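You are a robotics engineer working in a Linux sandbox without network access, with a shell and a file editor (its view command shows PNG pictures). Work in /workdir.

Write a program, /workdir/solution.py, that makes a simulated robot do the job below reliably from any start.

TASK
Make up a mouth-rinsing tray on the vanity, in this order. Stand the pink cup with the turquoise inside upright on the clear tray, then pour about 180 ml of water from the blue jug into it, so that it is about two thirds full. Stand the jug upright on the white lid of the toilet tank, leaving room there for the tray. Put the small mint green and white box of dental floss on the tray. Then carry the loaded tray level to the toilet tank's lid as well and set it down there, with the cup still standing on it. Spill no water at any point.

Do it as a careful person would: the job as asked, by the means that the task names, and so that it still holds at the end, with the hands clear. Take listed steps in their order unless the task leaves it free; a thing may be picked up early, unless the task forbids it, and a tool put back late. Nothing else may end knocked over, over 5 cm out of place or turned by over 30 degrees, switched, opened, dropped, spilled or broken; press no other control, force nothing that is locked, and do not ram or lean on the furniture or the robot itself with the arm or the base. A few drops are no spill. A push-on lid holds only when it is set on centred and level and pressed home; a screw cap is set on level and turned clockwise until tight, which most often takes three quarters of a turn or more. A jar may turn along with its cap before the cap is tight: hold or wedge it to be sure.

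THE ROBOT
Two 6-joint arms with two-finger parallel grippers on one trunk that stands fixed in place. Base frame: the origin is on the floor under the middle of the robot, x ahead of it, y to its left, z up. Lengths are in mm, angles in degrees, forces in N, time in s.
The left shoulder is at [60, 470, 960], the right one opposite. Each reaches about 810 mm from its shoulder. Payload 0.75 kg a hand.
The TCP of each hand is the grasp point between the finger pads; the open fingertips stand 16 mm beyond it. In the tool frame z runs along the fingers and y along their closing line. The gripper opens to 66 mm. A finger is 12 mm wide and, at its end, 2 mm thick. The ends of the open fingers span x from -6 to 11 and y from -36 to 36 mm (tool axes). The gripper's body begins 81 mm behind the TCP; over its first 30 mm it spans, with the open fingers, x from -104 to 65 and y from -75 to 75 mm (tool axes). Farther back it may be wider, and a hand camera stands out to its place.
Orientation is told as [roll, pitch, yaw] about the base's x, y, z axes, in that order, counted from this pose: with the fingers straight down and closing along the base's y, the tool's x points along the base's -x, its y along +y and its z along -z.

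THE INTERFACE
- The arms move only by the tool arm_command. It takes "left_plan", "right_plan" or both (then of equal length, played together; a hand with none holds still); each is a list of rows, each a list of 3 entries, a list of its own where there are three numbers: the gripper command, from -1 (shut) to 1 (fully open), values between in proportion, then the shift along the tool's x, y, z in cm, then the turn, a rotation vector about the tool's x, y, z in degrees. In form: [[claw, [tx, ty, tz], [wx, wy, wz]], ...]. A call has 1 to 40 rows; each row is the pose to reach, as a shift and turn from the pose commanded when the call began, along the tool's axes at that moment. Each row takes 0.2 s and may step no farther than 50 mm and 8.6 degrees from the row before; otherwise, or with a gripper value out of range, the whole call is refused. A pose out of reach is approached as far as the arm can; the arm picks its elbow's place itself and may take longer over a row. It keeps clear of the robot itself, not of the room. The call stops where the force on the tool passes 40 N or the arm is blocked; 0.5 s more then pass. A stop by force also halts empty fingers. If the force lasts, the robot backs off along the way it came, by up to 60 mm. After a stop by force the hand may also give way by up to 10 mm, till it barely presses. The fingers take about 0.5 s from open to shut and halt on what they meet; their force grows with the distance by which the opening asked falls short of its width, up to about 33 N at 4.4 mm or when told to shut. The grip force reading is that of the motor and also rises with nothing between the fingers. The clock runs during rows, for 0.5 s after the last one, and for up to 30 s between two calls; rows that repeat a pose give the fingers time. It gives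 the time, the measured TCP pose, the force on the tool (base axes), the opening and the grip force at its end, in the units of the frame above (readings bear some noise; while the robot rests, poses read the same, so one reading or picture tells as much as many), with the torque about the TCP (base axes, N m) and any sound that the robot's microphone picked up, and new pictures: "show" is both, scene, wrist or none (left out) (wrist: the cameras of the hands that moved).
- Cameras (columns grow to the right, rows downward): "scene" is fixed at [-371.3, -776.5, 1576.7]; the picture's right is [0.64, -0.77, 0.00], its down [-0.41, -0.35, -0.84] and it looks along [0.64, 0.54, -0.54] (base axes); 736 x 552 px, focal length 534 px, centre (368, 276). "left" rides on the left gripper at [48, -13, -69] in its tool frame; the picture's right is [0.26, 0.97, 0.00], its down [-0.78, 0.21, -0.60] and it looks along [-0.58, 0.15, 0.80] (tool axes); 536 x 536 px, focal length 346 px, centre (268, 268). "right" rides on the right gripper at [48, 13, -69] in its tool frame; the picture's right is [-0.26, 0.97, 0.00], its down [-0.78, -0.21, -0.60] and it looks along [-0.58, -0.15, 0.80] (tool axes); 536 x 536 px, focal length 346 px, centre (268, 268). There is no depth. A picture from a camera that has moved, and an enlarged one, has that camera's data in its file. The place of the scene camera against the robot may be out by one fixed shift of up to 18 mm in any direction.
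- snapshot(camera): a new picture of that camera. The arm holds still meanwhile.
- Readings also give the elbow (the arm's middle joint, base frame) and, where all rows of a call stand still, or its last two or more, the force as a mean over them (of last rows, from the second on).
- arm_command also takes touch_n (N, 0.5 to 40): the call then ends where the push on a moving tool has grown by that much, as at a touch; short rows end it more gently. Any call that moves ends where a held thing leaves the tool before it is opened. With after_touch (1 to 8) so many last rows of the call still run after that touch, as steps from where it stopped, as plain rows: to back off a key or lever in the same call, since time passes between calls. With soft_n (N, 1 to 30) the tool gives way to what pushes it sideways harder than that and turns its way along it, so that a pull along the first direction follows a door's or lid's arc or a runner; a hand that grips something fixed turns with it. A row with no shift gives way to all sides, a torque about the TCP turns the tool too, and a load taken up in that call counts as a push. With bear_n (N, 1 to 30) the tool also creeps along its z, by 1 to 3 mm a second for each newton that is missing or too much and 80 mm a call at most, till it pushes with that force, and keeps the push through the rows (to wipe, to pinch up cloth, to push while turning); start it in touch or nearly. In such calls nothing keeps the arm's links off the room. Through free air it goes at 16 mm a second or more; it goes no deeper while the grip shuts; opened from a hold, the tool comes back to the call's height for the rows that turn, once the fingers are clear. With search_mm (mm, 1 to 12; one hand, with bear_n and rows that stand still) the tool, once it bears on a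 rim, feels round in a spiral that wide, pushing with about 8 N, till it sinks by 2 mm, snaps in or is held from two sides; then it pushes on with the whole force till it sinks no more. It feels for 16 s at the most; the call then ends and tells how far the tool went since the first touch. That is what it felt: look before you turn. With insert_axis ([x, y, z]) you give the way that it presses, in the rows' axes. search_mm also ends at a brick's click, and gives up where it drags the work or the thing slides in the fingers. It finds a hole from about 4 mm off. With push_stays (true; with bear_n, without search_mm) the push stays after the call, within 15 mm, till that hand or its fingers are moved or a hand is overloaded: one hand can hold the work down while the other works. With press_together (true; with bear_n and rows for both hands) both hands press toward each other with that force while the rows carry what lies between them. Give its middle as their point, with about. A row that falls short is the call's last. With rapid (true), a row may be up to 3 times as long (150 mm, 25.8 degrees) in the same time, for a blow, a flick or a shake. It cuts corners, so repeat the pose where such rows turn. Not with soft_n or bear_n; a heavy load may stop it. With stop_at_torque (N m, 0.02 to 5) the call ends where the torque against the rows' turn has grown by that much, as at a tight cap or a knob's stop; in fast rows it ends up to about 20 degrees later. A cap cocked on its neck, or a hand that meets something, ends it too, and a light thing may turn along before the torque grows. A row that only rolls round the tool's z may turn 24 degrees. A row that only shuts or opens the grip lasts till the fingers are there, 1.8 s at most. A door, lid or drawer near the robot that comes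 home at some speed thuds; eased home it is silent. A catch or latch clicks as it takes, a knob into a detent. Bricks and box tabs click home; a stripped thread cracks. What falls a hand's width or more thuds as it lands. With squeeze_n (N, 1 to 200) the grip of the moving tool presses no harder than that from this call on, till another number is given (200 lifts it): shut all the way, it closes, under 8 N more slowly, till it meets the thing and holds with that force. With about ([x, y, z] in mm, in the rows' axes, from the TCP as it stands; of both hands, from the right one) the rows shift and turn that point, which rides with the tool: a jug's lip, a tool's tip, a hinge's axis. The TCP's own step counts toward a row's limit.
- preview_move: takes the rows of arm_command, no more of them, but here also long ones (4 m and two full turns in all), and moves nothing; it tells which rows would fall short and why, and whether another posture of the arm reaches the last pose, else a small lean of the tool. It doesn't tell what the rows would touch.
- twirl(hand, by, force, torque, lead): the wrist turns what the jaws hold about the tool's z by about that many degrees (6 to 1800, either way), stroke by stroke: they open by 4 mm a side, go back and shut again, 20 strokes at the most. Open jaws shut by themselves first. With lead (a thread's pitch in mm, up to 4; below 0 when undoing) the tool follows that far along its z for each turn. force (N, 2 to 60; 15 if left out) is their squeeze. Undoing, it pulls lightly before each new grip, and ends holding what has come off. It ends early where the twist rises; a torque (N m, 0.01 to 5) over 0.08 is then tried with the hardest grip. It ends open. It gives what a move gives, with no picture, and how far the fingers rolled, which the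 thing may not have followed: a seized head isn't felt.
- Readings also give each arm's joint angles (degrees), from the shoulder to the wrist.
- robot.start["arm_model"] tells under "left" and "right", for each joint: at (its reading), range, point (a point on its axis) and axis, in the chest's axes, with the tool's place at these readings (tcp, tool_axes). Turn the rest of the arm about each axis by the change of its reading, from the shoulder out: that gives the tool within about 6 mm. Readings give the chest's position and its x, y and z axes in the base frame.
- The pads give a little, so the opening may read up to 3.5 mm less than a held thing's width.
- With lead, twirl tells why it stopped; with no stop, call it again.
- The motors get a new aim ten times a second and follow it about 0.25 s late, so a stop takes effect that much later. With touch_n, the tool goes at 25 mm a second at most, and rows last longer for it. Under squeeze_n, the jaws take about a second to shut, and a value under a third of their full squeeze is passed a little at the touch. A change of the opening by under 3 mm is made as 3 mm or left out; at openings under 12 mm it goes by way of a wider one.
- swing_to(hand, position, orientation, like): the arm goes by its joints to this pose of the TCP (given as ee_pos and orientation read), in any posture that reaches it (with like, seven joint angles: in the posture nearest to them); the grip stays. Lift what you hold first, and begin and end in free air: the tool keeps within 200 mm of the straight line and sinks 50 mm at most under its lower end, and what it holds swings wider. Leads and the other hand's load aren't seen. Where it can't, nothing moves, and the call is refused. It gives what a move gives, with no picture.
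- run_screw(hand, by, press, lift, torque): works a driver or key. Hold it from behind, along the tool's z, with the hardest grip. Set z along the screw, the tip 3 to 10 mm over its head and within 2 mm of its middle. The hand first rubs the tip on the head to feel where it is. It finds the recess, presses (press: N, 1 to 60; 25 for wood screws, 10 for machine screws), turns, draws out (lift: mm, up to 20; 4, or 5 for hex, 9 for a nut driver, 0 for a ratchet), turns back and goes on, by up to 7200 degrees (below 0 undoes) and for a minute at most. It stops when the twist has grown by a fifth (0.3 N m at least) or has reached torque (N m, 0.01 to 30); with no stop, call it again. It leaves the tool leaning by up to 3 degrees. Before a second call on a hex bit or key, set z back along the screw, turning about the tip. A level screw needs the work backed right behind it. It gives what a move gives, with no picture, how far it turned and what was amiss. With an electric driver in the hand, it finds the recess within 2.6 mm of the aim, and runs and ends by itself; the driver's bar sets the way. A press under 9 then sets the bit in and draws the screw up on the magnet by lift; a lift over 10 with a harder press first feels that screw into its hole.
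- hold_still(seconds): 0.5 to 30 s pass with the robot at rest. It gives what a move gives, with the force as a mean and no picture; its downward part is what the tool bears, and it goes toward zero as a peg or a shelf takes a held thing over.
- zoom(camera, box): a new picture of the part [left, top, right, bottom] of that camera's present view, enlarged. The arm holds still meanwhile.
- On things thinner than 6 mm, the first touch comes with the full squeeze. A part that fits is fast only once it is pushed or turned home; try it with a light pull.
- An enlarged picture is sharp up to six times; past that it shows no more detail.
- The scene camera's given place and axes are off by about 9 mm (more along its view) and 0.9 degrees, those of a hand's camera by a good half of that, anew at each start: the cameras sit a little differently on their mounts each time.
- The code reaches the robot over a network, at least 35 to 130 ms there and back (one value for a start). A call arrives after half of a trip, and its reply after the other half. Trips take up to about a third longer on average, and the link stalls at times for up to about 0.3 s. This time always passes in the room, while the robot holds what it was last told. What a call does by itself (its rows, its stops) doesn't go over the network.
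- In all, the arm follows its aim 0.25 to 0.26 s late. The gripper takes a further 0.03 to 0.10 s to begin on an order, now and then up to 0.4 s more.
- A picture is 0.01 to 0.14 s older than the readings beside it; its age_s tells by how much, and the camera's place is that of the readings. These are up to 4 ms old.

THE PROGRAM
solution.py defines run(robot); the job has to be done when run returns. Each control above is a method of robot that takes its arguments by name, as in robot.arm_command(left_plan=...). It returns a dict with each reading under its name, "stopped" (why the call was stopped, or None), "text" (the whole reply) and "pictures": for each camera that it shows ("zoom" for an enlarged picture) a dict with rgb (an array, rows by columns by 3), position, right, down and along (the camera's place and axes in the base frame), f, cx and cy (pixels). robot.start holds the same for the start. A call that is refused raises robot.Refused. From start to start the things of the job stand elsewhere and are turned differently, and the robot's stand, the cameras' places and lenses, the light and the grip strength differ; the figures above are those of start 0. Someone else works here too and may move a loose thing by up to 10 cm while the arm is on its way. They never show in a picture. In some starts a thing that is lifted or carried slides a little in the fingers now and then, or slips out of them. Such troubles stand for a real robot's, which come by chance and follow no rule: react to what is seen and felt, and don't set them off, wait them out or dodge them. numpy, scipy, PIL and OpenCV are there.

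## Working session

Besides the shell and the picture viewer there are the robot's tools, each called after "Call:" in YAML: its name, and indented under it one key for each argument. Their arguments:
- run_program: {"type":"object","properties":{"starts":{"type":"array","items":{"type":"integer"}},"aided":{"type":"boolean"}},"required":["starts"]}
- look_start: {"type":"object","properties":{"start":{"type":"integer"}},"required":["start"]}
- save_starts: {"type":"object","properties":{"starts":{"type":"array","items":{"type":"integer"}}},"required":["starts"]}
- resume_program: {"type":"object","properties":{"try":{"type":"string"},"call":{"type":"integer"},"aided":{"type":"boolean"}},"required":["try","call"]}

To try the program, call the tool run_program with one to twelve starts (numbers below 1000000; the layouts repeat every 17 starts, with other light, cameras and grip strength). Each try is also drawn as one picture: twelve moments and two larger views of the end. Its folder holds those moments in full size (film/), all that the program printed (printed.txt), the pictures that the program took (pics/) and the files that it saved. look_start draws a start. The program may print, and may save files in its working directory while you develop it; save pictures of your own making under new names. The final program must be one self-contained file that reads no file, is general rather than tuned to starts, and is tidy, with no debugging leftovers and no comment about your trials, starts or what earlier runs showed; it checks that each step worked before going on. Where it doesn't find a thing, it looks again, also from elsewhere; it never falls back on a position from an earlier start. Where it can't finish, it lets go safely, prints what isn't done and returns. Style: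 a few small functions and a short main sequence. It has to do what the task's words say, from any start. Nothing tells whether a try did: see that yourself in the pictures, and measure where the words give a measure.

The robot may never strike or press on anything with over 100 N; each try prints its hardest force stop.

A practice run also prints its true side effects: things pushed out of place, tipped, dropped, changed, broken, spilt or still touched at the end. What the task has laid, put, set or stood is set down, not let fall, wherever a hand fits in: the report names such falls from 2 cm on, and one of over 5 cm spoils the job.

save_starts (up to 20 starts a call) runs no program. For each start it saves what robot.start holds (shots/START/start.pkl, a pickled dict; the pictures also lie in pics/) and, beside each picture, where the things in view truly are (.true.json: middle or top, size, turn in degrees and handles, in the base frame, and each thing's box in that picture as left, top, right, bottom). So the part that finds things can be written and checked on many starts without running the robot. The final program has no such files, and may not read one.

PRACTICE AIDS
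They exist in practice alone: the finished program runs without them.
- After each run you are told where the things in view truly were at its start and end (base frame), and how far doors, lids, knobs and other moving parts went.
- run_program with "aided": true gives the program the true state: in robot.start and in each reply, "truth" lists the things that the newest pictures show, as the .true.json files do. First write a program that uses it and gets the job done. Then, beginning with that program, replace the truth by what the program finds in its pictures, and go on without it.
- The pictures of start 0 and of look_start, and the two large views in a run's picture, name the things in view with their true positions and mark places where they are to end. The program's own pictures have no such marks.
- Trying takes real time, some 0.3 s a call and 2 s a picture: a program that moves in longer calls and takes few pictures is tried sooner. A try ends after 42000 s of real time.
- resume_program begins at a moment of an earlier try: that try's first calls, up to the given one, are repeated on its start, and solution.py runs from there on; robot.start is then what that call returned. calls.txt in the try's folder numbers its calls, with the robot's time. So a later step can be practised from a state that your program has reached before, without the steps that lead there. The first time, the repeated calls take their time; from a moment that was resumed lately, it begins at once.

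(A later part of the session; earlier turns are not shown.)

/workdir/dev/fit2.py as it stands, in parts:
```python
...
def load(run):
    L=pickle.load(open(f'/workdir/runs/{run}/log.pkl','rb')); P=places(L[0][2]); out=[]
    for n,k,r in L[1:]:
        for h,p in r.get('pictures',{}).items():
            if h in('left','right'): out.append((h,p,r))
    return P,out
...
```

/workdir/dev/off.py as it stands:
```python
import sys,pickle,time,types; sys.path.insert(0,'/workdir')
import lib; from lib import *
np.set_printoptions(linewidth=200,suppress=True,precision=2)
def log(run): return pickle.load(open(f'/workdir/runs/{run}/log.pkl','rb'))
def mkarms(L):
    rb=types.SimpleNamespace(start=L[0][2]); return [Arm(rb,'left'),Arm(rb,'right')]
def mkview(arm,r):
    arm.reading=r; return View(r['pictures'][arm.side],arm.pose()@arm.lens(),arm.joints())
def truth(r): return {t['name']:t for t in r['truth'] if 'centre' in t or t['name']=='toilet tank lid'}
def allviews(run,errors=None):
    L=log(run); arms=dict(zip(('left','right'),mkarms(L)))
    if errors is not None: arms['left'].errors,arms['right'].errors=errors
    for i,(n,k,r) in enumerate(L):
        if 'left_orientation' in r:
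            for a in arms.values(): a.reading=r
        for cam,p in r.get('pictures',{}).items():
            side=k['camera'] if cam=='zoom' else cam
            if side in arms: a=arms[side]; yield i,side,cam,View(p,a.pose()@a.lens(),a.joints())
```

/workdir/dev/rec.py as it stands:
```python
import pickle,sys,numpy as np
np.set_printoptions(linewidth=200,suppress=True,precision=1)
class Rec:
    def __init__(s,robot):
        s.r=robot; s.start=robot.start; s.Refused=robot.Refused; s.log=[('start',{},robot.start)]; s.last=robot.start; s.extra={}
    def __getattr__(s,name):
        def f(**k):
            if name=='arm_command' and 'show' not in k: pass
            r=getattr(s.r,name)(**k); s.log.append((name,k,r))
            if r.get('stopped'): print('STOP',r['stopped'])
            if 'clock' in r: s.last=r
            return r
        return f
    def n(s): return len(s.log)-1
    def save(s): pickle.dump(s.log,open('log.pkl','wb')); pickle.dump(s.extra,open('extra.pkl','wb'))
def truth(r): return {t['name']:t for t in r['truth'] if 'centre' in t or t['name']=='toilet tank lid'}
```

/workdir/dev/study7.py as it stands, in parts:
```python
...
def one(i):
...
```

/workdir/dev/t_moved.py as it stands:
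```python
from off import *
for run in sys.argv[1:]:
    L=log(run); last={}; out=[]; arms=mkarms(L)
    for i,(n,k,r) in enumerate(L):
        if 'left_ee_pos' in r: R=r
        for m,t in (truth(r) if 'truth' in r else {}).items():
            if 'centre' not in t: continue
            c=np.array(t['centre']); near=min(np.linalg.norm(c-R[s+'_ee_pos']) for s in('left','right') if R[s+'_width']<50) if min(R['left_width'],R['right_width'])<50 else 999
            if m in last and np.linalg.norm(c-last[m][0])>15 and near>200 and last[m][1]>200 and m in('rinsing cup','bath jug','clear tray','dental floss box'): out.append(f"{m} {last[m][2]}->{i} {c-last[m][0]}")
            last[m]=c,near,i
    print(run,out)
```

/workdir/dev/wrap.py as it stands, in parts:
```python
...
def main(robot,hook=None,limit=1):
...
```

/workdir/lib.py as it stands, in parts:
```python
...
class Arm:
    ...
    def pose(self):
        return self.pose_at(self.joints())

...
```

```bash
cd /workdir && grep -v score runs/030_start44/notes.txt | cut -c1-140; sed -n 1,60p dev/study7.py
```

```text
[0 536s] STEP carry_tray real 0s
[6 560s] note cup [369.3 -49.3 780. ] 40 err [-0.7 -0.3 -4. ] yaw -81 tilt 0
[11 574s] note tray [331.8 -52.8 780. ] 0 err [-1.2 -1.8  0. ] yaw 1 tilt 0
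[13 580s] approach tray 14.106044260566364 [-0.1  0.1  0. ]
[14 582s] REL 5 [-18. -64.  82.] tray z 0.0 tilt 0 w 17.9 F [2.6, 3.5, 5.9]
[15 584s] REL 8 [-12. -59.  35.] tray z 0.0 tilt 0 w 17.9 F [-5.4, -7.3, 4.1]
[16 586s] REL 7 [ -7. -53.  12.] tray z 0.0 tilt 0 w 17.9 F [-10.1, -11.2, 3.3]
[17 588s] REL 5 [ -5. -53.  12.] tray z 0.0 tilt 0 w 8.1 F [-7.5, -9.8, 4.0]
[18 589s] REL 5 [ -5. -52.   6.] tray z 0.0 tilt 0 w 8.1 F [-9.3, -12.4, 4.8]
[19 591s] REL 5 [ -5. -51.   7.] tray z 0.0 tilt 0 w 2.2 F [-9.1, -12.3, 4.8]
[19 591s] width 2.2
[20 594s] REL 10 [ -5. -50.   7.] tray z 30.0 tilt 1 w 2.0 F [-1.9, -0.7, -13.5]
[22 598s] refit cup [1.  1.  0.9 0.9 0.9] tilt 1.2 was 1.1 [-0.1  0.9  6.8] w 2.0
[22 598s] slid -12.8
[23 600s] REL 6 [ -5. -51.   7.] tray z 27.0 tilt 0 w 2.2 F [2.8, 2.1, 3.5]
[25 602s] refit cup [0.9 0.9 0.9 0.9 0.9] tilt 0.5 was 0.5 [-1.2 -1.6 -4.3] w 2.2
[25 602s] slid -8.6
[26 604s] REL 3 [ -5. -51.   7.] tray z 33.0 tilt 0 w 2.2 F [7.4, 8.5, -11.4]
[28 616s] REL 35 [ 6. 47.  9.] tray z 24.0 tilt 7 w 2.2 F [-23.7, -1.7, -0.9]
[29 619s] REL 14 [ 7. 47.  8.] tray z -39.0 tilt 6 w 2.2 F [3.5, 0.8, 3.6]
[30 620s] REL 4 [ 6. 46.  8.] tray z -50.0 tilt 6 w 2.2 F [5.1, -0.3, 3.6]
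[31 622s] REL 4 [ 7. 47.  8.] tray z -56.0 tilt 3 w 2.2 F [-14.1, -1.8, 6.4]
[31 622s] lower -6 [ 0.1 -0.2  2.4]
[32 623s] REL 3 [ 6. 47.  8.] tray z -60.0 tilt 0 w 2.2 F [-12.0, -1.5, 7.2]
[32 623s] lower -2 [-0.   0.3  2.5]
[33 624s] REL 3 [ 5. 47.  7.] tray z -60.0 tilt 0 w 2.2 F [-17.4, -2.2, 10.1]
[33 624s] lower 2 [0.9 0.1 5.6]
[34 625s] REL 3 [ 6. 47.  7.] tray z -60.0 tilt 0 w 2.2 F [-16.4, -1.0, 14.3]
[34 625s] lower 6 [2.5 0.3 9.7]
[35 626s] REL 1 [ 5. 48.  7.] tray z -60.0 tilt 1 w 2.2 F [11.9, 1.1, -1.8]
[36 628s] REL 5 [ 7. 48.  7.] tray z -60.0 tilt 0 w 18.2 F [9.1, 0.8, -2.8]
[37 630s] REL 10 [20. 59. 76.] tray z -60.0 tilt 0 w 18.2 F [22.8, 2.9, -7.4]
[43 647s] note cup [ 654.8 -479.7  720. ] -52 err [ 3.8  1.3 -4. ] yaw -81 tilt 0
[48 667s] note floss [ 652.7 -381.8  720. ] -22 err [ 3.7  1.2 -4. ] yaw 0 tilt 0
[48 667s] STEP let_go real 571s
[48 667s] STEP park real 571s
[48 667s] STEP let_go real 571s
[48 667s] STEP park real 571s
[49 674s] Done, with 182 ml in the cup.
import sys; sys.path[:0]=['/workdir/dev']
from study5 import *
import lib
from t_tau import grav
def desc(arm,room,load,f):
    g,r=f; Q=arm.joints_for(r@g)
    S=[grav(arm,q)[0]+4.4e-3*np.hypot(*(p[:2,3]-arm.shoulder[:2])) for q,p in zip(Q,r)]
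    return f"{arm.side} t{max(tilt(p) for p in r[:14]):.0f} p{180-tilt(g):.0f} at{bearing((r[0]@g)[:3,3]-r[0][:3,3]):.0f} c{comfort(arm,room,load,g,in_steps(r)):.0f} q{Q[0][1:3]} S "+' '.join(f'{s:.1f}' for s in (S[:2]+S[5:6]+S[15:] if len(S)>15 else S))
def one(i):
    room=mk(i); left,right=room.left,room.right; out=[str(i)]; t=time.time()
    s,f=tell(left,room,CUP_LOAD,ways_to(tray_places(room,[(35,7)],range(0,360,20))),'cup'); room.note('cup',f[1][-1])
    f=plan(right,room,JUG_LOAD,serving_ways(room))
    if not f:
        def take(arm,room,load,ways):
            f=plan(arm,room,load,ways); out.append('FETCH '+desc(arm,room,load,f)); arm.hold=Hold(load,f[0],0,{}); arm.goal=arm.joints_for(f[1][1]@f[0])
        def put(arm,room,route): arm.hold=None; room.note('jug',route[-1]); out.append(f"to {route[-1][:2,3]} hb {bearing(route[-1][:,0]):.0f}")
        lib.take,lib.put=take,put
        try: lib.fetch_jug(room)
        except Trouble as e: return ' | '.join(out+[str(e)])
        f=plan(right,room,JUG_LOAD,serving_ways(room))
    out.append(desc(right,room,JUG_LOAD,f))
    right.hold=Hold(JUG_LOAD,f[0],0,{}); right.goal=right.joints_for(f[1][18]@f[0]); del room.at['jug'],room.at['handle']
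    s,f=tell(right,room,JUG_LOAD,ways_to_tank(room),'stow'); out.append(s+(f" q{right.joints_for(f[1][-1]@f[0])[1:3]}" if f else ''))
    return ' | '.join(out)+f' t{time.time()-t:.0f}'
if __name__=='__main__':
    from multiprocessing import Pool
    for r in Pool(2).imap(one,map(int,sys.argv[1:]) if sys.argv[1:] else range(17)): print(r)
```

```bash
cd /workdir && cat > dev/t_tray2.py <<'P'
from off import *
import glob,os
for run in sys.argv[1:]:
    L=log(run); E=pickle.load(open(f'/workdir/runs/{run}/extra.pkl','rb'))['errors']
    arm=mkarms(L)[1]; arm.errors=E[1]
    T=lambda r,n:next((t for t in r.get('truth',[]) if t['name']==n and 'centre' in t),None)
    out=[];R0=None
    for i,(n,k,r) in enumerate(L):
        if n=='arm_command' and 'right_plan' in k and 1.5<r['right_width']<2.5:
            t,c,f=T(r,'clear tray'),T(r,'rinsing cup'),T(r,'dental floss box')
            if not(t and c and f): continue
            arm.reading=r; P=arm.pose()
            c,f,m=(np.array(x['centre']) for x in(c,f,t)); d=np.linalg.norm((c-f)[:2])
            if R0 is None: R0=P[:3,:3].T@Z
            lean=np.degrees(np.arccos(np.clip((P[:3,:3]@R0)[2],-1,1)))
            out.append(f"{i}:t{t['tilt']} len{np.degrees((c[2]-f[2]-27)/d):.0f} hand{lean:.0f}")
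    print(run,' '.join(out))
P
cd dev; python3 t_tray2.py 030_start44 029_start44 021_start7 025_start15 027_start38 027_start34 027_start37 021_start13 | cut -c1-900
```

```text
030_start44 19:t0 len0 hand0 20:t1 len-1 hand1 23:t0 len0 hand1 26:t0 len1 hand0 28:t7 len-6 hand1 29:t6 len-6 hand0 30:t6 len-6 hand0 31:t3 len-3 hand0 32:t0 len0 hand0 33:t0 len0 hand0 34:t0 len0 hand1 35:t1 len0 hand0Traceback (most recent call last):
  File "/workdir/dev/t_tray2.py", line 4, in <module>
    L=log(run); E=pickle.load(open(f'/workdir/runs/{run}/extra.pkl','rb'))['errors']
                  ~~~~~~~~~~~~~~~~~~~~~~~~~~~~~~~~~~~~~~~~~~~~~~~~~~~~~~~~^^^^^^^^^^
KeyError: 'errors'
```

```bash
cd /workdir/dev; python3 t_tray2.py 021_start7 025_start15 027_start38 027_start34 027_start37 021_start13 027_start29 027_start40| cut -c1-400
```

```text
021_start7 179:t0 len1 hand0 180:t1 len-1 hand1 183:t1 len-1 hand2 186:t1 len1 hand1 188:t6 len-5 hand1 189:t5 len-5 hand1 190:t5 len-5 hand1 191:t2 len-2 hand1 192:t0 len0 hand1 193:t0 len0 hand1 194:t0 len0 hand1
025_start15 77:t0 len1 hand0 78:t0 len1 hand0 79:t0 len1 hand2 80:t0 len1 hand2 81:t0 len1 hand3 82:t0 len1 hand3 136:t0 len1 hand23 137:t1 len-1 hand23 140:t1 len-1 hand22 143:t1 len2 hand21 145:t6 len-5 hand22 146:t6 len-5 hand21 147:t5 len-5 hand21 148:t4 len-5 hand21 149:t2 len-2 hand21 150:t0 len0 hand21 151:t0 len0 hand22 152:t0 len0 hand22
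027_start38 215:t0 len0 hand0 216:t1 len-1 hand1 219:t1 len-1 hand1 222:t0 len1 hand1 224:t4 len-4 hand1 225:t3 len-3 hand1 226:t3 len-3 hand0 227:t1 len-1 hand1 228:t0 len0 hand1 229:t0 len0 hand1 230:t0 len0 hand0
027_start34 192:t0 len1 hand0 193:t0 len-1 hand1 196:t1 len0 hand2 199:t1 len1 hand1 201:t2 len-1 hand2 202:t1 len-1 hand1 203:t1 len-1 hand1 204:t0 len0 hand2 205:t0 len0 hand1 206:t0 len0 hand1 207:t0 len0 hand1
027_start37 204:t0 len1 hand0 205:t0 len-1 hand1 208:t0 len0 hand1 211:t1 len1 hand1 213:t2 len-1 hand2 214:t1 len-1 hand0 215:t0 len-1 hand0 216:t0 len0 hand1 217:t0 len0 hand1 218:t0 len0 hand1 219:t0 len0 hand1
021_start13 184:t1 len1 hand0 185:t1 len-1 hand1 188:t0 len0 hand1 191:t0 len1 hand1 193:t2 len-1 hand2 194:t1 len-1 hand1 195:t1 len-1 hand1 196:t0 len0 hand1 197:t0 len0 hand1 198:t0 len0 hand1 199:t0 len0 hand1
027_start29 241:t1 len0 hand0 242:t1 len-1 hand1 245:t0 len0 hand1 248:t1 len0 hand0 250:t1 len-1 hand2 251:t1 len-1 hand1 252:t1 len0 hand0 253:t0 len0 hand1 254:t1 len0 hand0 255:t1 len0 hand1 256:t1 len0 hand1 257:t1 len1 hand1 258:t1 len0 hand0
027_start40 199:t0 len0 hand0 200:t1 len-1 hand1 203:t0 len1 hand0 206:t0 len0 hand0 208:t2 len-1 hand1 209:t1 len-1 hand0 210:t0 len-1 hand1 211:t0 len0 hand0 212:t0 len0 hand1 213:t0 len0 hand1 214:t0 len0 hand1 215:t0 len0 hand1
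```

```bash
cd /workdir/dev; nproc; python3 t_moved.py 027_start{29,34,35,37,38,40,43,44} 2>&1 | tail -8 | cut -c1-200; grep -n 'water' study5.py; cat > study8.py <<'P'
import sys; sys.path[:0]=['/workdir/dev']
import study7,study5
from multiprocessing import Pool
mk0=study7.mk
def go(a):
    i,w=a
    def mk(i):
        r=mk0(i); r.water['jug']=w; return r
    study7.mk=mk
    try: s=study7.one(i)
    except Exception as e: s=f'{i} EXC {e!r}'
    import re
    return f"{w} "+re.sub(r' S [0-9. ]+',' ',s)[:150]
if __name__=='__main__':
    for r in Pool(2,maxtasksperchild=1).imap(go,[(i,w) for w in (260,480) for i in range(17)]): print(r,flush=True)
P
timeout 570 python3 study8.py
```

```text
2
027_start29 []
027_start34 []
027_start35 []
027_start37 []
027_start38 []
027_start40 []
027_start43 []
027_start44 []
10:    room.note('tank',frame(T['tank'][:3,3])); room.water['jug']=330
260 0 | right t0 p35 at150 c11 q[41.86 66.45] | stow p35 c11 t0 q[41.61 79.55] t5
260 1 | right t0 p25 at-89 c9 q[42.78 61.28] | stow p25 c11 t0 q[41.18 76.58] t5
260 2 | right t0 p25 at150 c12 q[41.33749105 63.94817096] | stow p25 c12 t0 q[41.78368881 75.42932033] t10
260 3 | right t0 p25 at-89 c9 q[42.78077729 61.28389385] | stow p25 c11 t0 q[41.18352224 76.57899723] t5
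260 4 | right t0 p35 at135 c8 q[45.8159877  59.03533518] | stow p35 c11 t0 q[41.48462598 79.80855156] t7
260 5 | right t0 p25 at-89 c9 q[42.78077729 61.28389385] | stow p25 c11 t0 q[41.18352224 76.57899723] t5
260 6 | right t0 p25 at-89 c9 q[42.78077729 61.28389385] | stow p25 c11 t0 q[41.18352224 76.57899723] t5
260 7 | right t0 p35 at-74 c4 q[47.73205756 55.40991567] | stow p35 c11 t0 q[39.05570227 84.53706042] t5
260 8 | right t0 p25 at146 c10 q[38.0023823  70.04145058] | stow p25 c11 t0 q[41.95577493 75.09937409] t10
260 9 | right t0 p25 at-89 c9 q[42.78077729 61.28389385] | stow p25 c11 t0 q[41.18352224 76.57899723] t5
260 10 | right t0 p25 at150 c10 q[40.6205612  65.26557945] | stow p25 c11 t0 q[41.95577493 75.09937409] t8
260 11 | right t0 p35 at-74 c4 q[47.73205756 55.40991567] | stow p35 c11 t0 q[39.05570227 84.53706042] t5
260 12 | FETCH left t3 p35 at59 c7 q[47.53290378 55.78779753] | to [496.   3.] hb 140 | right t0 p30 at171 c11 q[41.60119508 65.05574988] | stow p30 c4 t0
260 13 | right t0 p35 at-74 c5 q[47.65557215 55.5550707 ] | stow p35 c11 t0 q[49.74084178 63.61171483] t2
260 14 | FETCH left t1 p25 at165 c14 q[40.19622901 66.0433985 ] | to [491.   3.] hb 114 | right t0 p25 at167 c10 q[42.48402523 61.8329993 ] | stow p25 c11
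260 15 | FETCH left t0 p35 at70 c14 q[40.4357789  69.08702776] | to [541.   3.] hb -94 | right t0 p35 at155 c6 q[46.93364413 56.9233826 ] | stow p35 c11 t
260 16 | right t0 p35 at-74 c4 q[47.73205756 55.40991567] | stow p35 c11 t0 q[39.05570227 84.53706042] t5
480 0 | right t0 p30 at162 c11 q[43.32269249 61.86159748] | stow p30 c11 t0 q[40.7042766  79.24938711] t5
480 1 | right t0 p30 at141 c11 q[43.3130049  61.87963242] | stow p30 c11 t0 q[40.7042766  79.24938711] t6
480 2 | right t0 p25 at150 c12 q[41.33749105 63.94817096] | stow p25 c12 t0 q[41.78368881 75.42932033] t10
480 3 | right t0 p25 at-89 c9 q[42.78077729 61.28389385] | stow p25 c11 t0 q[41.18352224 76.57899723] t4
480 4 | right t0 p35 at135 c8 q[45.8159877  59.03533518] | stow p35 c11 t0 q[41.48462598 79.80855156] t7
480 5 | right t0 p30 at141 c11 q[43.3130049  61.87963242] | stow p30 c11 t0 q[40.7042766  79.24938711] t6
480 6 | right t0 p30 at141 c11 q[43.3130049  61.87963242] | stow p30 c11 t0 q[40.7042766  79.24938711] t6
480 7 | right t0 p35 at-74 c4 q[47.73205756 55.40991567] | stow p35 c11 t0 q[46.04496658 70.88392476] t5
480 8 | right t0 p25 at136 c11 q[39.79302947 66.78114179] | stow p25 c11 t0 q[41.78368881 75.42932033] t10
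480 9 | right t0 p30 at141 c11 q[43.3130049  61.87963242] | stow p30 c11 t0 q[40.7042766  79.24938711] t6
480 10 | right t0 p25 at150 c11 q[40.6205612  65.26557945] | stow p25 c11 t0 q[41.95577493 75.09937409] t8
480 11 | right t0 p35 at-74 c4 q[47.73205756 55.40991567] | stow p35 c11 t0 q[46.04496658 70.88392476] t5
480 12 | FETCH left t3 p35 at59 c7 q[47.53290378 55.78779753] | to [496.   3.] hb 140 | right t0 p30 at171 c11 q[41.60119508 65.05574988] | stow p30 c4 t0
480 13 | right t0 p35 at-74 c5 q[47.65557215 55.5550707 ] | stow p35 c11 t0 q[48.10206624 66.84029219] t2
480 14 | FETCH left t1 p25 at165 c14 q[40.19622901 66.0433985 ] | to [491.   3.] hb 114 | right t0 p25 at167 c10 q[42.48402523 61.8329993 ] | stow p25 c11
480 15 | FETCH left t0 p35 at70 c14 q[40.4357789  69.08702776] | to [541.   3.] hb -94 | right t0 p35 at155 c6 q[46.93364413 56.9233826 ] | stow p35 c11 t
480 16 | right t0 p35 at-74 c4 q[47.73205756 55.40991567] | stow p35 c11 t0 q[46.04496658 70.88392476] t5
```

```bash
cd /workdir; cat > solution.py <<'P'
import sys; sys.path[:0]=['/workdir/dev']
import wrap
def run(robot): wrap.main(robot,limit=6)
P
python3 -c "print([(s,s%17) for s in (101,113,209,311,405,512,618,723,831,947)])"
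```

```text
[(101, 16), (113, 11), (209, 5), (311, 5), (405, 14), (512, 2), (618, 6), (723, 9), (831, 15), (947, 12)]
```

Call:
run_program:
  starts: [101,113,209,311,405,512,618,723,831,947]

```text
start 101: the program did not end by itself; ended at 1214 s after 355 calls; force stops 0; side effects: bath jug tipped; spilled 149 ml or g; bath jug was dropped, not set down; something was spilt; picture: runs/031_start101/film.png
truly, at the start (base frame, mm): rinsing cup middle [267.0, 216.0, 825.0], turned 76.0 degrees; clear tray top [330.0, 30.0, 783.0], turned 0.0 degrees; bath jug middle [500.0, 30.0, 843.0], turned 180.0 degrees; toilet tank lid top [676.0, -443.0, 720.0], turned -90.0 degrees; dental floss box middle [349.0, 117.0, 798.0], turned -148.0 degrees; clear tray middle [330.0, 30.0, 794.0], turned 0.0 degrees; floss box lid middle [349.0, 117.0, 822.0], turned to -0.0 degrees (shut 0.0, open 140.0); argan oil bottle cap middle [666.0, -58.0, 941.0], turned -90.0 degrees; aloe gel bottle cap middle [702.0, -69.0, 967.0], turned -90.0 degrees; nail remover bottle cap middle [656.0, 31.0, 906.0], turned -90.0 degrees; tea tree oil bottle cap middle [670.0, -14.0, 924.0], turned -90.0 degrees
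truly, at the end (base frame, mm): rinsing cup middle [366.0, 34.0, 829.0], turned 16.0 degrees; clear tray top [330.0, 30.0, 783.0], turned 0.0 degrees; toilet tank lid top [676.0, -443.0, 720.0], turned -90.0 degrees; dental floss box middle [349.0, 117.0, 798.0], turned -148.0 degrees; clear tray middle [330.0, 30.0, 794.0], turned 0.0 degrees; floss box lid middle [349.0, 117.0, 822.0], turned to -0.0 degrees (shut 0.0, open 140.0); nail remover bottle cap middle [656.0, 31.0, 906.0], turned -90.0 degrees; serum bottle cap middle [687.0, 28.0, 947.0], turned -90.0 degrees; face wash tube middle [663.0, 92.0, 869.0], turned -98.0 degrees; tea tree oil bottle cap middle [670.0, -14.0, 924.0], turned -90.0 degrees; nail remover bottle middle [656.0, 31.0, 847.0], turned -90.0 degrees; argan oil bottle cap middle [666.0, -58.0, 941.0], turned -90.0 degrees; body mist can cap middle [726.0, 105.0, 1011.0], turned -110.0 degrees; body mist can button middle [726.0, 105.0, 1011.0], slid to -0.0 (shut 0.0, open 3.0); body mist can cap middle [728.0, 62.0, 1006.0], turned -110.0 degrees; body mist can button middle [728.0, 62.0, 1009.0], slid to -0.0 (shut 0.0, open 3.0)
truly, parts that move: floss box lid turns from 0 (shut) to 140 (open) degrees: -0 at the start, -0 to -0 on the way, -0 at the end; body mist can button slides from 0 (shut) to 3 (open) mm: -0 at the start, -0 to -0 on the way, -0 at the end; basin cold tap turns from 0 (shut) to 80 (open) degrees: 0 at the start, 0 to 0 on the way, 0 at the end; basin hot tap turns from 0 (shut) to 80 (open) degrees: 0 at the start, 0 to 0 on the way, 0 at the end; soap dispenser pump slides from 0 (shut) to 14 (open) mm: -0 at the start, -0 to -0 on the way, -0 at the end; basin stopper slides from 0 (shut) to 10 (open)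 mm: 0 at the start, 0 to 0 on the way, 0 at the end; flush lever turns from 0 (shut) to 35 (open) degrees: -0 at the start, -0 to -0 on the way, -0 at the end; right tip-out tray turns from 0 (shut) to 42 (open) degrees: -0 at the start, -0 to -0 on the way, -0 at the end
STOP stopped in row 26 (right hand): the held thing left the tool; the commanded pose is now the measured one

start 113: the program ran to its end; ended at 861 s after 296 calls; force stops 1, the hardest at 41 N; side effects: none; picture: runs/031_start113/film.png
truly, at the start (base frame, mm): rinsing cup middle [262.0, 183.0, 825.0], turned 6.0 degrees; clear tray top [330.0, 30.0, 783.0], turned 0.0 degrees; bath jug middle [500.0, 30.0, 843.0], turned 180.0 degrees; toilet tank lid top [676.0, -443.0, 720.0], turned -90.0 degrees; dental floss box middle [371.0, 142.0, 798.0], turned 49.0 degrees; clear tray middle [330.0, 30.0, 794.0], turned 0.0 degrees; floss box lid middle [371.0, 142.0, 822.0], turned to -0.0 degrees (shut 0.0, open 140.0); nail remover bottle cap middle [656.0, 31.0, 906.0], turned -90.0 degrees; serum bottle cap middle [687.0, 28.0, 947.0], turned -90.0 degrees; tea tree oil bottle cap middle [670.0, -14.0, 924.0], turned -90.0 degrees; argan oil bottle cap middle [666.0, -58.0, 941.0], turned -90.0 degrees; face wash tube middle [663.0, 92.0, 869.0], turned -98.0 degrees; nail remover bottle middle [656.0, 31.0, 847.0], turned -90.0 degrees
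truly, at the end (base frame, mm): rinsing cup middle [660.0, -434.0, 769.0], turned -167.0 degrees; clear tray top [655.0, -396.0, 723.0], turned -90.0 degrees; bath jug middle [653.0, -588.0, 782.0], turned 87.0 degrees; toilet tank lid top [676.0, -443.0, 720.0], turned -90.0 degrees; dental floss box middle [654.0, -336.0, 742.0], turned -180.0 degrees; clear tray middle [655.0, -396.0, 734.0], turned -90.0 degrees; shower curtain middle [369.0, -876.0, 1088.0], its own corners [[792.0, -858.0, 190.0], [-205.0, -849.0, 197.0], [-88.0, -941.0, 1987.0], [763.0, -946.0, 1988.0]], 4% lying open
truly, parts that move: floss box lid turns from 0 (shut) to 140 (open) degrees: -0 at the start, -0 to -0 on the way, -0 at the end; body mist can button slides from 0 (shut) to 3 (open) mm: -0 at the start, -0 to -0 on the way, -0 at the end; basin cold tap turns from 0 (shut) to 80 (open) degrees: 0 at the start, 0 to 0 on the way, 0 at the end; soap dispenser pump slides from 0 (shut) to 14 (open) mm: -0 at the start, -0 to -0 on the way, -0 at the end; flush lever turns from 0 (shut) to 35 (open) degrees: -0 at the start, -0 to -0 on the way, -0 at the end; basin stopper slides from 0 (shut) to 10 (open) mm: 0 at the start, 0 to 0 on the way, 0 at the end
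STOP stopped in row 7 (left hand): the force on the tool passed its limit at 41 N (the readings are from after the stop); the commanded pose is now the measured one
[57 200s] Trouble: the left arm was stopped: stopped in row 7 (left hand): the force on the tool passed its limit at 41 N (the readings are from after the stop); the commanded pose is now the measured one
[296 861s] Done, with 178 ml in the cup.

start 209: the program crashed; ended at 1145 s after 338 calls; force stops 0; side effects: pink cup tipped; picture: runs/031_start209/film.png
truly, at the start (base frame, mm): rinsing cup middle [301.0, 124.0, 825.0], turned -164.0 degrees; clear tray top [330.0, -20.0, 783.0], turned 0.0 degrees; bath jug middle [500.0, -20.0, 843.0], turned 180.0 degrees; toilet tank lid top [676.0, -493.0, 720.0], turned -90.0 degrees; dental floss box middle [234.0, 279.0, 798.0], turned 107.0 degrees; clear tray middle [330.0, -20.0, 794.0], turned 0.0 degrees; floss box lid middle [234.0, 279.0, 822.0], turned to -0.0 degrees (shut 0.0, open 140.0); argan oil bottle cap middle [666.0, -108.0, 941.0], turned -90.0 degrees; tea tree oil bottle cap middle [670.0, -64.0, 924.0], turned -90.0 degrees; aloe gel bottle cap middle [702.0, -119.0, 967.0], turned -90.0 degrees; nail remover bottle cap middle [656.0, -19.0, 906.0], turned -90.0 degrees; serum bottle cap middle [687.0, -21.0, 947.0], turned -90.0 degrees; argan oil bottle middle [666.0, -108.0, 872.0], turned -90.0 degrees; tea tree oil bottle middle [670.0, -64.0, 856.0], turned -90.0 degrees; micellar water bottle cap middle [735.0, -94.0, 975.0], turned -90.0 degrees; nail remover bottle middle [656.0, -19.0, 847.0], turned -90.0 degrees
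truly, at the end (base frame, mm): rinsing cup middle [279.0, 87.0, 812.0], turned -18.0 degrees; clear tray top [330.0, -20.0, 783.0], turned 0.0 degrees; bath jug middle [500.0, -20.0, 843.0], turned 180.0 degrees; toilet tank lid top [676.0, -493.0, 720.0], turned -90.0 degrees; dental floss box middle [234.0, 279.0, 798.0], turned 107.0 degrees; clear tray middle [330.0, -20.0, 794.0], turned 0.0 degrees; face wash tube middle [663.0, 42.0, 869.0], turned -98.0 degrees; nail remover bottle cap middle [656.0, -19.0, 906.0], turned -90.0 degrees; nail remover bottle middle [656.0, -19.0, 847.0], turned -90.0 degrees; soap dispenser pump middle [718.0, 158.0, 925.0], slid to -0.0 (shut 0.0, open 14.0); floss box lid middle [234.0, 279.0, 822.0], turned to -0.0 degrees (shut 0.0, open 140.0); serum bottle cap middle [687.0, -21.0, 947.0], turned -90.0 degrees; tea tree oil bottle cap middle [670.0, -64.0, 924.0], turned -90.0 degrees; body mist can button middle [726.0, 55.0, 1011.0], slid to -0.0 (shut 0.0, open 3.0); body mist can cap middle [726.0, 55.0, 1011.0], turned -110.0 degrees; body mist can middle [726.0, 55.0, 893.0], turned -110.0 degrees
truly, parts that move: floss box lid turns from 0 (shut) to 140 (open) degrees: -0 at the start, -0 to -0 on the way, -0 at the end; body mist can button slides from 0 (shut) to 3 (open) mm: -0 at the start, -0 to -0 on the way, -0 at the end; basin cold tap turns from 0 (shut) to 80 (open) degrees: 0 at the start, 0 to 0 on the way, 0 at the end; soap dispenser pump slides from 0 (shut) to 14 (open) mm: -0 at the start, -0 to -0 on the way, -0 at the end; basin hot tap turns from 0 (shut) to 80 (open) degrees: 0 at the start, 0 to 0 on the way, 0 at the end; basin stopper slides from 0 (shut) to 10 (open) mm: 0 at the start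, 0 to 0 on the way, 0 at the end; pop-up drain rod slides from 0 (shut) to 30 (open) mm: -0 at the start, -0 to -0 on the way, -0 at the end
[56 187s] Trouble: the cup is not in the fingers
[114 383s] Trouble: the cup is not to be seen
[170 573s] Trouble: the cup is not to be seen
[226 764s] Trouble: the cup is not to be seen
[282 954s] Trouble: the cup is not to be seen
[338 1145s] Trouble: the cup is not to be seen
Traceback (most recent call last):
  File "solution.py", line 3, in run
    def run(robot): wrap.main(robot,limit=6)
                    ~~~~~~~~~^^^^^^^^^^^^^^^
  File "/workdir/dev/wrap.py", line 45, in main
    try: lib.run(rb)
         ~~~~~~~^^^^
  File "/workdir/runs/031_start209/lib.py", line 1459, in run
    in_order = attempt(robot, undone(room)[0][0] if in_order else recover, room)
  File "/workdir/dev/wrap.py", line 37, in tried
    if fails[0]>=limit: raise SystemError('dev limit')
                        ^^^^^^^^^^^^^^^^^^^^^^^^^^^^^^
SystemError: dev limit

start 311: the program ran to its end; ended at 650 s after 226 calls; force stops 0; side effects: none; picture: runs/031_start311/film.png
truly, at the start (base frame, mm): rinsing cup middle [301.0, 124.0, 825.0], turned -164.0 degrees; clear tray top [330.0, -20.0, 783.0], turned 0.0 degrees; bath jug middle [500.0, -20.0, 843.0], turned 180.0 degrees; toilet tank lid top [676.0, -493.0, 720.0], turned -90.0 degrees; dental floss box middle [234.0, 279.0, 798.0], turned 107.0 degrees; clear tray middle [330.0, -20.0, 794.0], turned 0.0 degrees; floss box lid middle [234.0, 279.0, 822.0], turned to -0.0 degrees (shut 0.0, open 140.0); argan oil bottle cap middle [666.0, -108.0, 941.0], turned -90.0 degrees; tea tree oil bottle cap middle [670.0, -64.0, 924.0], turned -90.0 degrees;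 nail remover bottle cap middle [656.0, -19.0, 906.0], turned -90.0 degrees; aloe gel bottle cap middle [702.0, -119.0, 967.0], turned -90.0 degrees; serum bottle cap middle [687.0, -22.0, 947.0], turned -90.0 degrees; argan oil bottle middle [666.0, -108.0, 872.0], turned -90.0 degrees; face wash tube middle [663.0, 42.0, 869.0], turned -98.0 degrees; nail remover bottle middle [656.0, -19.0, 847.0], turned -90.0 degrees; body mist can cap middle [726.0, 55.0, 1011.0], turned -110.0 degrees
truly, at the end (base frame, mm): rinsing cup middle [656.0, -475.0, 769.0], turned 127.0 degrees; clear tray top [652.0, -439.0, 723.0], turned -89.0 degrees; bath jug middle [671.0, -631.0, 782.0], turned 87.0 degrees; toilet tank lid top [676.0, -493.0, 720.0], turned -90.0 degrees; dental floss box middle [650.0, -377.0, 742.0], turned 3.0 degrees; clear tray middle [652.0, -439.0, 734.0], turned -89.0 degrees
truly, parts that move: floss box lid turns from 0 (shut) to 140 (open) degrees: -0 at the start, -0 to -0 on the way, -0 at the end; body mist can button slides from 0 (shut) to 3 (open) mm: -0 at the start, -0 to -0 on the way, -0 at the end; soap dispenser pump slides from 0 (shut) to 14 (open) mm: -0 at the start, -0 to -0 on the way, -0 at the end; basin cold tap turns from 0 (shut) to 80 (open) degrees: 0 at the start, 0 to 0 on the way, 0 at the end; basin hot tap turns from 0 (shut) to 80 (open) degrees: 0 at the start, 0 to 0 on the way, 0 at the end; basin stopper slides from 0 (shut) to 10 (open) mm: 0 at the start, 0 to 0 on the way, 0 at the end; outlet reset button slides from 0 (shut) to 2 (open) mm: -0 at the start, -0 to -0 on the way, -0 at the end; flush lever turns from 0 (shut) to 35 (open) degrees: -0 at the start, -0 to -0 on the way, -0 at the end
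[226 650s] Done, with 185 ml in the cup.

start 405: the program ran to its end; ended at 739 s after 256 calls; force stops 0; side effects: none; picture: runs/031_start405/film.png
truly, at the start (base frame, mm): rinsing cup middle [260.0, 140.0, 825.0], turned -90.0 degrees; clear tray top [330.0, 30.0, 783.0], turned 0.0 degrees; bath jug middle [516.0, 70.0, 843.0], turned 94.0 degrees; toilet tank lid top [676.0, -443.0, 720.0], turned -90.0 degrees; dental floss box middle [275.0, 263.0, 798.0], turned -180.0 degrees; clear tray middle [330.0, 30.0, 794.0], turned 0.0 degrees; floss box lid middle [275.0, 263.0, 822.0], turned to -0.0 degrees (shut 0.0, open 140.0); nail remover bottle cap middle [656.0, 31.0, 906.0], turned -90.0 degrees; argan oil bottle cap middle [666.0, -58.0, 941.0], turned -90.0 degrees; serum bottle cap middle [687.0, 29.0, 947.0], turned -90.0 degrees; tea tree oil bottle cap middle [670.0, -14.0, 924.0], turned -90.0 degrees; face wash tube middle [663.0, 92.0, 869.0], turned -98.0 degrees
truly, at the end (base frame, mm): rinsing cup middle [658.0, -428.0, 769.0], turned 102.0 degrees; clear tray top [657.0, -390.0, 723.0], turned -92.0 degrees; bath jug middle [660.0, -582.0, 782.0], turned 68.0 degrees; toilet tank lid top [676.0, -443.0, 720.0], turned -90.0 degrees; dental floss box middle [656.0, -327.0, 742.0], turned -3.0 degrees; clear tray middle [657.0, -390.0, 734.0], turned -92.0 degrees
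truly, parts that move: floss box lid turns from 0 (shut) to 140 (open) degrees: -0 at the start, -0 to -0 on the way, -0 at the end; body mist can button slides from 0 (shut) to 3 (open) mm: -0 at the start, -0 to -0 on the way, -0 at the end; basin cold tap turns from 0 (shut) to 80 (open) degrees: 0 at the start, 0 to 0 on the way, 0 at the end; soap dispenser pump slides from 0 (shut) to 14 (open) mm: -0 at the start, -0 to -0 on the way, -0 at the end; pop-up drain rod slides from 0 (shut) to 30 (open) mm: -0 at the start, -0 to -0 on the way, -0 at the end; basin stopper slides from 0 (shut) to 10 (open) mm: 0 at the start, 0 to 0 on the way, 0 at the end; basin hot tap turns from 0 (shut) to 80 (open) degrees: 0 at the start, 0 to 0 on the way, 0 at the end; flush lever turns from 0 (shut) to 35 (open) degrees: -0 at the start, -0 to -0 on the way, -0 at the end
[256 739s] Done, with 180 ml in the cup.

start 512: the program ran to its end; ended at 847 s after 275 calls; force stops 0; side effects: none; picture: runs/031_start512/film.png
truly, at the start (base frame, mm): rinsing cup middle [271.0, 169.0, 825.0], turned 48.0 degrees; clear tray top [290.0, -47.0, 783.0], turned -168.0 degrees; bath jug middle [519.0, -13.0, 843.0], turned 77.0 degrees; toilet tank lid top [676.0, -493.0, 720.0], turned -90.0 degrees; dental floss box middle [263.0, 295.0, 798.0], turned 135.0 degrees; clear tray middle [290.0, -47.0, 794.0], turned -168.0 degrees; floss box lid middle [263.0, 295.0, 822.0], turned to -0.0 degrees (shut 0.0, open 140.0); nail remover bottle cap middle [656.0, -19.0, 906.0], turned -90.0 degrees
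truly, at the end (base frame, mm): rinsing cup middle [669.0, -489.0, 769.0], turned -25.0 degrees; clear tray top [650.0, -448.0, 723.0], turned 90.0 degrees; bath jug middle [665.0, -648.0, 782.0], turned 43.0 degrees; toilet tank lid top [676.0, -493.0, 720.0], turned -90.0 degrees; dental floss box middle [646.0, -381.0, 742.0], turned 170.0 degrees; clear tray middle [650.0, -448.0, 734.0], turned 90.0 degrees
truly, parts that move: floss box lid turns from 0 (shut) to 140 (open) degrees: -0 at the start, -0 to -0 on the way, -0 at the end; body mist can button slides from 0 (shut) to 3 (open) mm: -0 at the start, -0 to -0 on the way, -0 at the end; basin cold tap turns from 0 (shut) to 80 (open) degrees: 0 at the start, 0 to 0 on the way, 0 at the end; soap dispenser pump slides from 0 (shut) to 14 (open) mm: -0 at the start, -0 to -0 on the way, -0 at the end; pop-up drain rod slides from 0 (shut) to 30 (open) mm: -0 at the start, -0 to -0 on the way, -0 at the end; basin hot tap turns from 0 (shut) to 80 (open) degrees: 0 at the start, 0 to 0 on the way, 0 at the end; flush lever turns from 0 (shut) to 35 (open) degrees: -0 at the start, -0 to -0 on the way, -0 at the end; basin stopper slides from 0 (shut) to 10 (open) mm: 0 at the start, 0 to 0 on the way, 0 at the end
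STOP stopped in row 10 (right hand): the held thing left the tool; the commanded pose is now the measured one
[200 621s] Trouble: the right arm was stopped: stopped in row 10 (right hand): the held thing left the tool; the commanded pose is now the measured one
[275 847s] Done, with 185 ml in the cup.

start 618: the program ran to its end; ended at 672 s after 230 calls; force stops 0; side effects: none; picture: runs/031_start618/film.png
truly, at the start (base frame, mm): rinsing cup middle [260.0, 90.0, 825.0], turned -90.0 degrees; clear tray top [330.0, -20.0, 783.0], turned 0.0 degrees; bath jug middle [500.0, -20.0, 843.0], turned 180.0 degrees; toilet tank lid top [676.0, -493.0, 720.0], turned -90.0 degrees; dental floss box middle [228.0, 254.0, 798.0], turned 58.0 degrees; clear tray middle [330.0, -20.0, 794.0], turned 0.0 degrees; floss box lid middle [228.0, 254.0, 822.0], turned to -0.0 degrees (shut 0.0, open 140.0); argan oil bottle cap middle [666.0, -108.0, 941.0], turned -90.0 degrees; tea tree oil bottle cap middle [670.0, -64.0, 924.0], turned -90.0 degrees; aloe gel bottle cap middle [702.0, -119.0, 967.0], turned -90.0 degrees; nail remover bottle cap middle [656.0, -19.0, 906.0], turned -90.0 degrees; serum bottle cap middle [687.0, -21.0, 947.0], turned -90.0 degrees; argan oil bottle middle [666.0, -108.0, 872.0], turned -90.0 degrees; tea tree oil bottle middle [670.0, -64.0, 856.0], turned -90.0 degrees; nail remover bottle middle [656.0, -19.0, 847.0], turned -90.0 degrees; micellar water bottle cap middle [735.0, -94.0, 975.0], turned -90.0 degrees
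truly, at the end (base frame, mm): rinsing cup middle [650.0, -480.0, 769.0], turned 138.0 degrees; clear tray top [648.0, -447.0, 723.0], turned -90.0 degrees; bath jug middle [645.0, -637.0, 782.0], turned 102.0 degrees; toilet tank lid top [676.0, -493.0, 720.0], turned -90.0 degrees; dental floss box middle [645.0, -385.0, 742.0], turned 1.0 degrees; clear tray middle [648.0, -447.0, 734.0], turned -90.0 degrees
truly, parts that move: floss box lid turns from 0 (shut) to 140 (open) degrees: -0 at the start, -0 to -0 on the way, -0 at the end; body mist can button slides from 0 (shut) to 3 (open) mm: -0 at the start, -0 to -0 on the way, -0 at the end; basin cold tap turns from 0 (shut) to 80 (open) degrees: 0 at the start, 0 to 0 on the way, 0 at the end; soap dispenser pump slides from 0 (shut) to 14 (open) mm: -0 at the start, -0 to -0 on the way, -0 at the end; pop-up drain rod slides from 0 (shut) to 30 (open) mm: -0 at the start, -0 to -0 on the way, -0 at the end; basin stopper slides from 0 (shut) to 10 (open) mm: 0 at the start, 0 to 0 on the way, 0 at the end; flush lever turns from 0 (shut) to 35 (open) degrees: -0 at the start, -0 to -0 on the way, -0 at the end
[230 672s] Done, with 184 ml in the cup.

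start 723: the program ran to its end; ended at 855 s after 289 calls; force stops 2, the hardest at 40 N; side effects: none; picture: runs/031_start723/film.png
truly, at the start (base frame, mm): rinsing cup middle [312.0, 106.0, 825.0], turned 44.0 degrees; clear tray top [330.0, -20.0, 783.0], turned 0.0 degrees; bath jug middle [500.0, -20.0, 843.0], turned 180.0 degrees; toilet tank lid top [676.0, -493.0, 720.0], turned -90.0 degrees; dental floss box middle [233.0, 206.0, 798.0], turned -14.0 degrees; clear tray middle [330.0, -20.0, 794.0], turned 0.0 degrees; floss box lid middle [233.0, 206.0, 822.0], turned to -0.0 degrees (shut 0.0, open 140.0); nail remover bottle cap middle [656.0, -19.0, 906.0], turned -90.0 degrees; argan oil bottle cap middle [666.0, -108.0, 941.0], turned -90.0 degrees; serum bottle cap middle [687.0, -21.0, 947.0], turned -90.0 degrees; tea tree oil bottle cap middle [670.0, -64.0, 924.0], turned -90.0 degrees; face wash tube middle [663.0, 42.0, 869.0], turned -98.0 degrees; nail remover bottle middle [656.0, -19.0, 847.0], turned -90.0 degrees; body mist can cap middle [726.0, 55.0, 1011.0], turned -110.0 degrees; body mist can button middle [726.0, 55.0, 1011.0], slid to -0.0 (shut 0.0, open 3.0); aloe gel bottle cap middle [702.0, -119.0, 967.0], turned -90.0 degrees
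truly, at the end (base frame, mm): rinsing cup middle [654.0, -488.0, 769.0], turned -23.0 degrees; clear tray top [653.0, -449.0, 723.0], turned -90.0 degrees; bath jug middle [667.0, -637.0, 782.0], turned 104.0 degrees; toilet tank lid top [676.0, -493.0, 720.0], turned -90.0 degrees; dental floss box middle [653.0, -386.0, 742.0], turned 179.0 degrees; clear tray middle [653.0, -449.0, 734.0], turned -90.0 degrees
truly, parts that move: floss box lid turns from 0 (shut) to 140 (open) degrees: -0 at the start, -0 to -0 on the way, -0 at the end; body mist can button slides from 0 (shut) to 3 (open) mm: -0 at the start, -0 to -0 on the way, -0 at the end; basin cold tap turns from 0 (shut) to 80 (open) degrees: 0 at the start, 0 to 0 on the way, 0 at the end; soap dispenser pump slides from 0 (shut) to 14 (open) mm: -0 at the start, -0 to -0 on the way, -0 at the end; basin stopper slides from 0 (shut) to 10 (open) mm: 0 at the start, 0 to 0 on the way, 0 at the end; flush lever turns from 0 (shut) to 35 (open) degrees: -0 at the start, -0 to -0 on the way, -0 at the end; right tip-out tray turns from 0 (shut) to 42 (open) degrees: -0 at the start, -0 to -0 on the way, -0 at the end; face wash tube flip lid turns from 0 (shut) to 150 (open) degrees: -0 at the start, -0 to -0 on the way, -0 at the end
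STOP stopped in row 3 (right hand): the force on the tool passed its limit at 40 N (the readings are from after the stop); the commanded pose is now the measured one
STOP stopped in row 3 (right hand): the force on the tool passed its limit at 40 N (the readings are from after the stop); the commanded pose is now the measured one
[129 387s] Trouble: the jug has slid to the fingers' ends
[289 855s] Done, with 193 ml in the cup.

start 831: the program ran to its end; ended at 795 s after 271 calls; force stops 0; side effects: none; picture: runs/031_start831/film.png
truly, at the start (base frame, mm): rinsing cup middle [359.0, 142.0, 825.0], turned -86.0 degrees; clear tray top [380.0, 30.0, 783.0], turned 0.0 degrees; bath jug middle [567.0, 46.0, 843.0], turned -94.0 degrees; toilet tank lid top [726.0, -443.0, 720.0], turned -90.0 degrees; dental floss box middle [293.0, 311.0, 798.0], turned 27.0 degrees; clear tray middle [380.0, 30.0, 794.0], turned 0.0 degrees; floss box lid middle [293.0, 311.0, 822.0], turned to -0.0 degrees (shut 0.0, open 140.0)
truly, at the end (base frame, mm): rinsing cup middle [701.0, -428.0, 769.0], turned -159.0 degrees; clear tray top [699.0, -392.0, 723.0], turned -91.0 degrees; bath jug middle [684.0, -615.0, 782.0], turned -138.0 degrees; toilet tank lid top [726.0, -443.0, 720.0], turned -90.0 degrees; dental floss box middle [697.0, -331.0, 742.0], turned 180.0 degrees; clear tray middle [699.0, -392.0, 734.0], turned -91.0 degrees
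truly, parts that move: floss box lid turns from 0 (shut) to 140 (open) degrees: -0 at the start, -0 to -0 on the way, -0 at the end; body mist can button slides from 0 (shut) to 3 (open) mm: -0 at the start, -0 to -0 on the way, -0 at the end; basin stopper slides from 0 (shut) to 10 (open) mm: 0 at the start, 0 to 0 on the way, 0 at the end; basin cold tap turns from 0 (shut) to 80 (open) degrees: 0 at the start, 0 to 0 on the way, 0 at the end; soap dispenser pump slides from 0 (shut) to 14 (open) mm: -0 at the start, -0 to -0 on the way, -0 at the end; pop-up drain rod slides from 0 (shut) to 30 (open) mm: -0 at the start, -0 to -0 on the way, -0 at the end; basin hot tap turns from 0 (shut) to 80 (open) degrees: 0 at the start, 0 to 0 on the way, 0 at the end; flush lever turns from 0 (shut) to 35 (open) degrees: -0 at the start, -0 to -0 on the way, -0 at the end
[271 795s] Done, with 186 ml in the cup.

start 947: the program ran to its end; ended at 804 s after 270 calls; force stops 0; side effects: none; picture: runs/031_start947/film.png
truly, at the start (base frame, mm): rinsing cup middle [310.0, 140.0, 825.0], turned -90.0 degrees; clear tray top [333.0, 20.0, 783.0], turned -180.0 degrees; bath jug middle [550.0, 30.0, 843.0], turned 180.0 degrees; toilet tank lid top [726.0, -443.0, 720.0], turned -90.0 degrees; dental floss box middle [300.0, 325.0, 798.0], turned -62.0 degrees; clear tray middle [333.0, 20.0, 794.0], turned -180.0 degrees; floss box lid middle [300.0, 325.0, 822.0], turned to -0.0 degrees (shut 0.0, open 140.0)
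truly, at the end (base frame, mm): rinsing cup middle [701.0, -430.0, 769.0], turned -164.0 degrees; clear tray top [701.0, -392.0, 723.0], turned 90.0 degrees; bath jug middle [681.0, -597.0, 782.0], turned 160.0 degrees; toilet tank lid top [726.0, -443.0, 720.0], turned -90.0 degrees; dental floss box middle [697.0, -331.0, 742.0], turned -180.0 degrees; clear tray middle [701.0, -392.0, 734.0], turned 90.0 degrees
truly, parts that move: floss box lid turns from 0 (shut) to 140 (open) degrees: -0 at the start, -0 to -0 on the way, -0 at the end; soap dispenser pump slides from 0 (shut) to 14 (open) mm: -0 at the start, -0 to -0 on the way, -0 at the end; basin cold tap turns from 0 (shut) to 80 (open) degrees: 0 at the start, 0 to 0 on the way, 0 at the end; body mist can button slides from 0 (shut) to 3 (open) mm: -0 at the start, -0 to -0 on the way, -0 at the end; basin stopper slides from 0 (shut) to 10 (open) mm: 0 at the start, 0 to 0 on the way, 0 at the end; flush lever turns from 0 (shut) to 35 (open) degrees: -0 at the start, -0 to -0 on the way, -0 at the end; right tip-out tray turns from 0 (shut) to 42 (open) degrees: -0 at the start, -0 to -0 on the way, -0 at the end; left tip-out tray turns from 0 (shut) to 42 (open) degrees: -0 at the start, -0 to -0 on the way, -0 at the end
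[270 804s] Done, with 184 ml in the cup.
```

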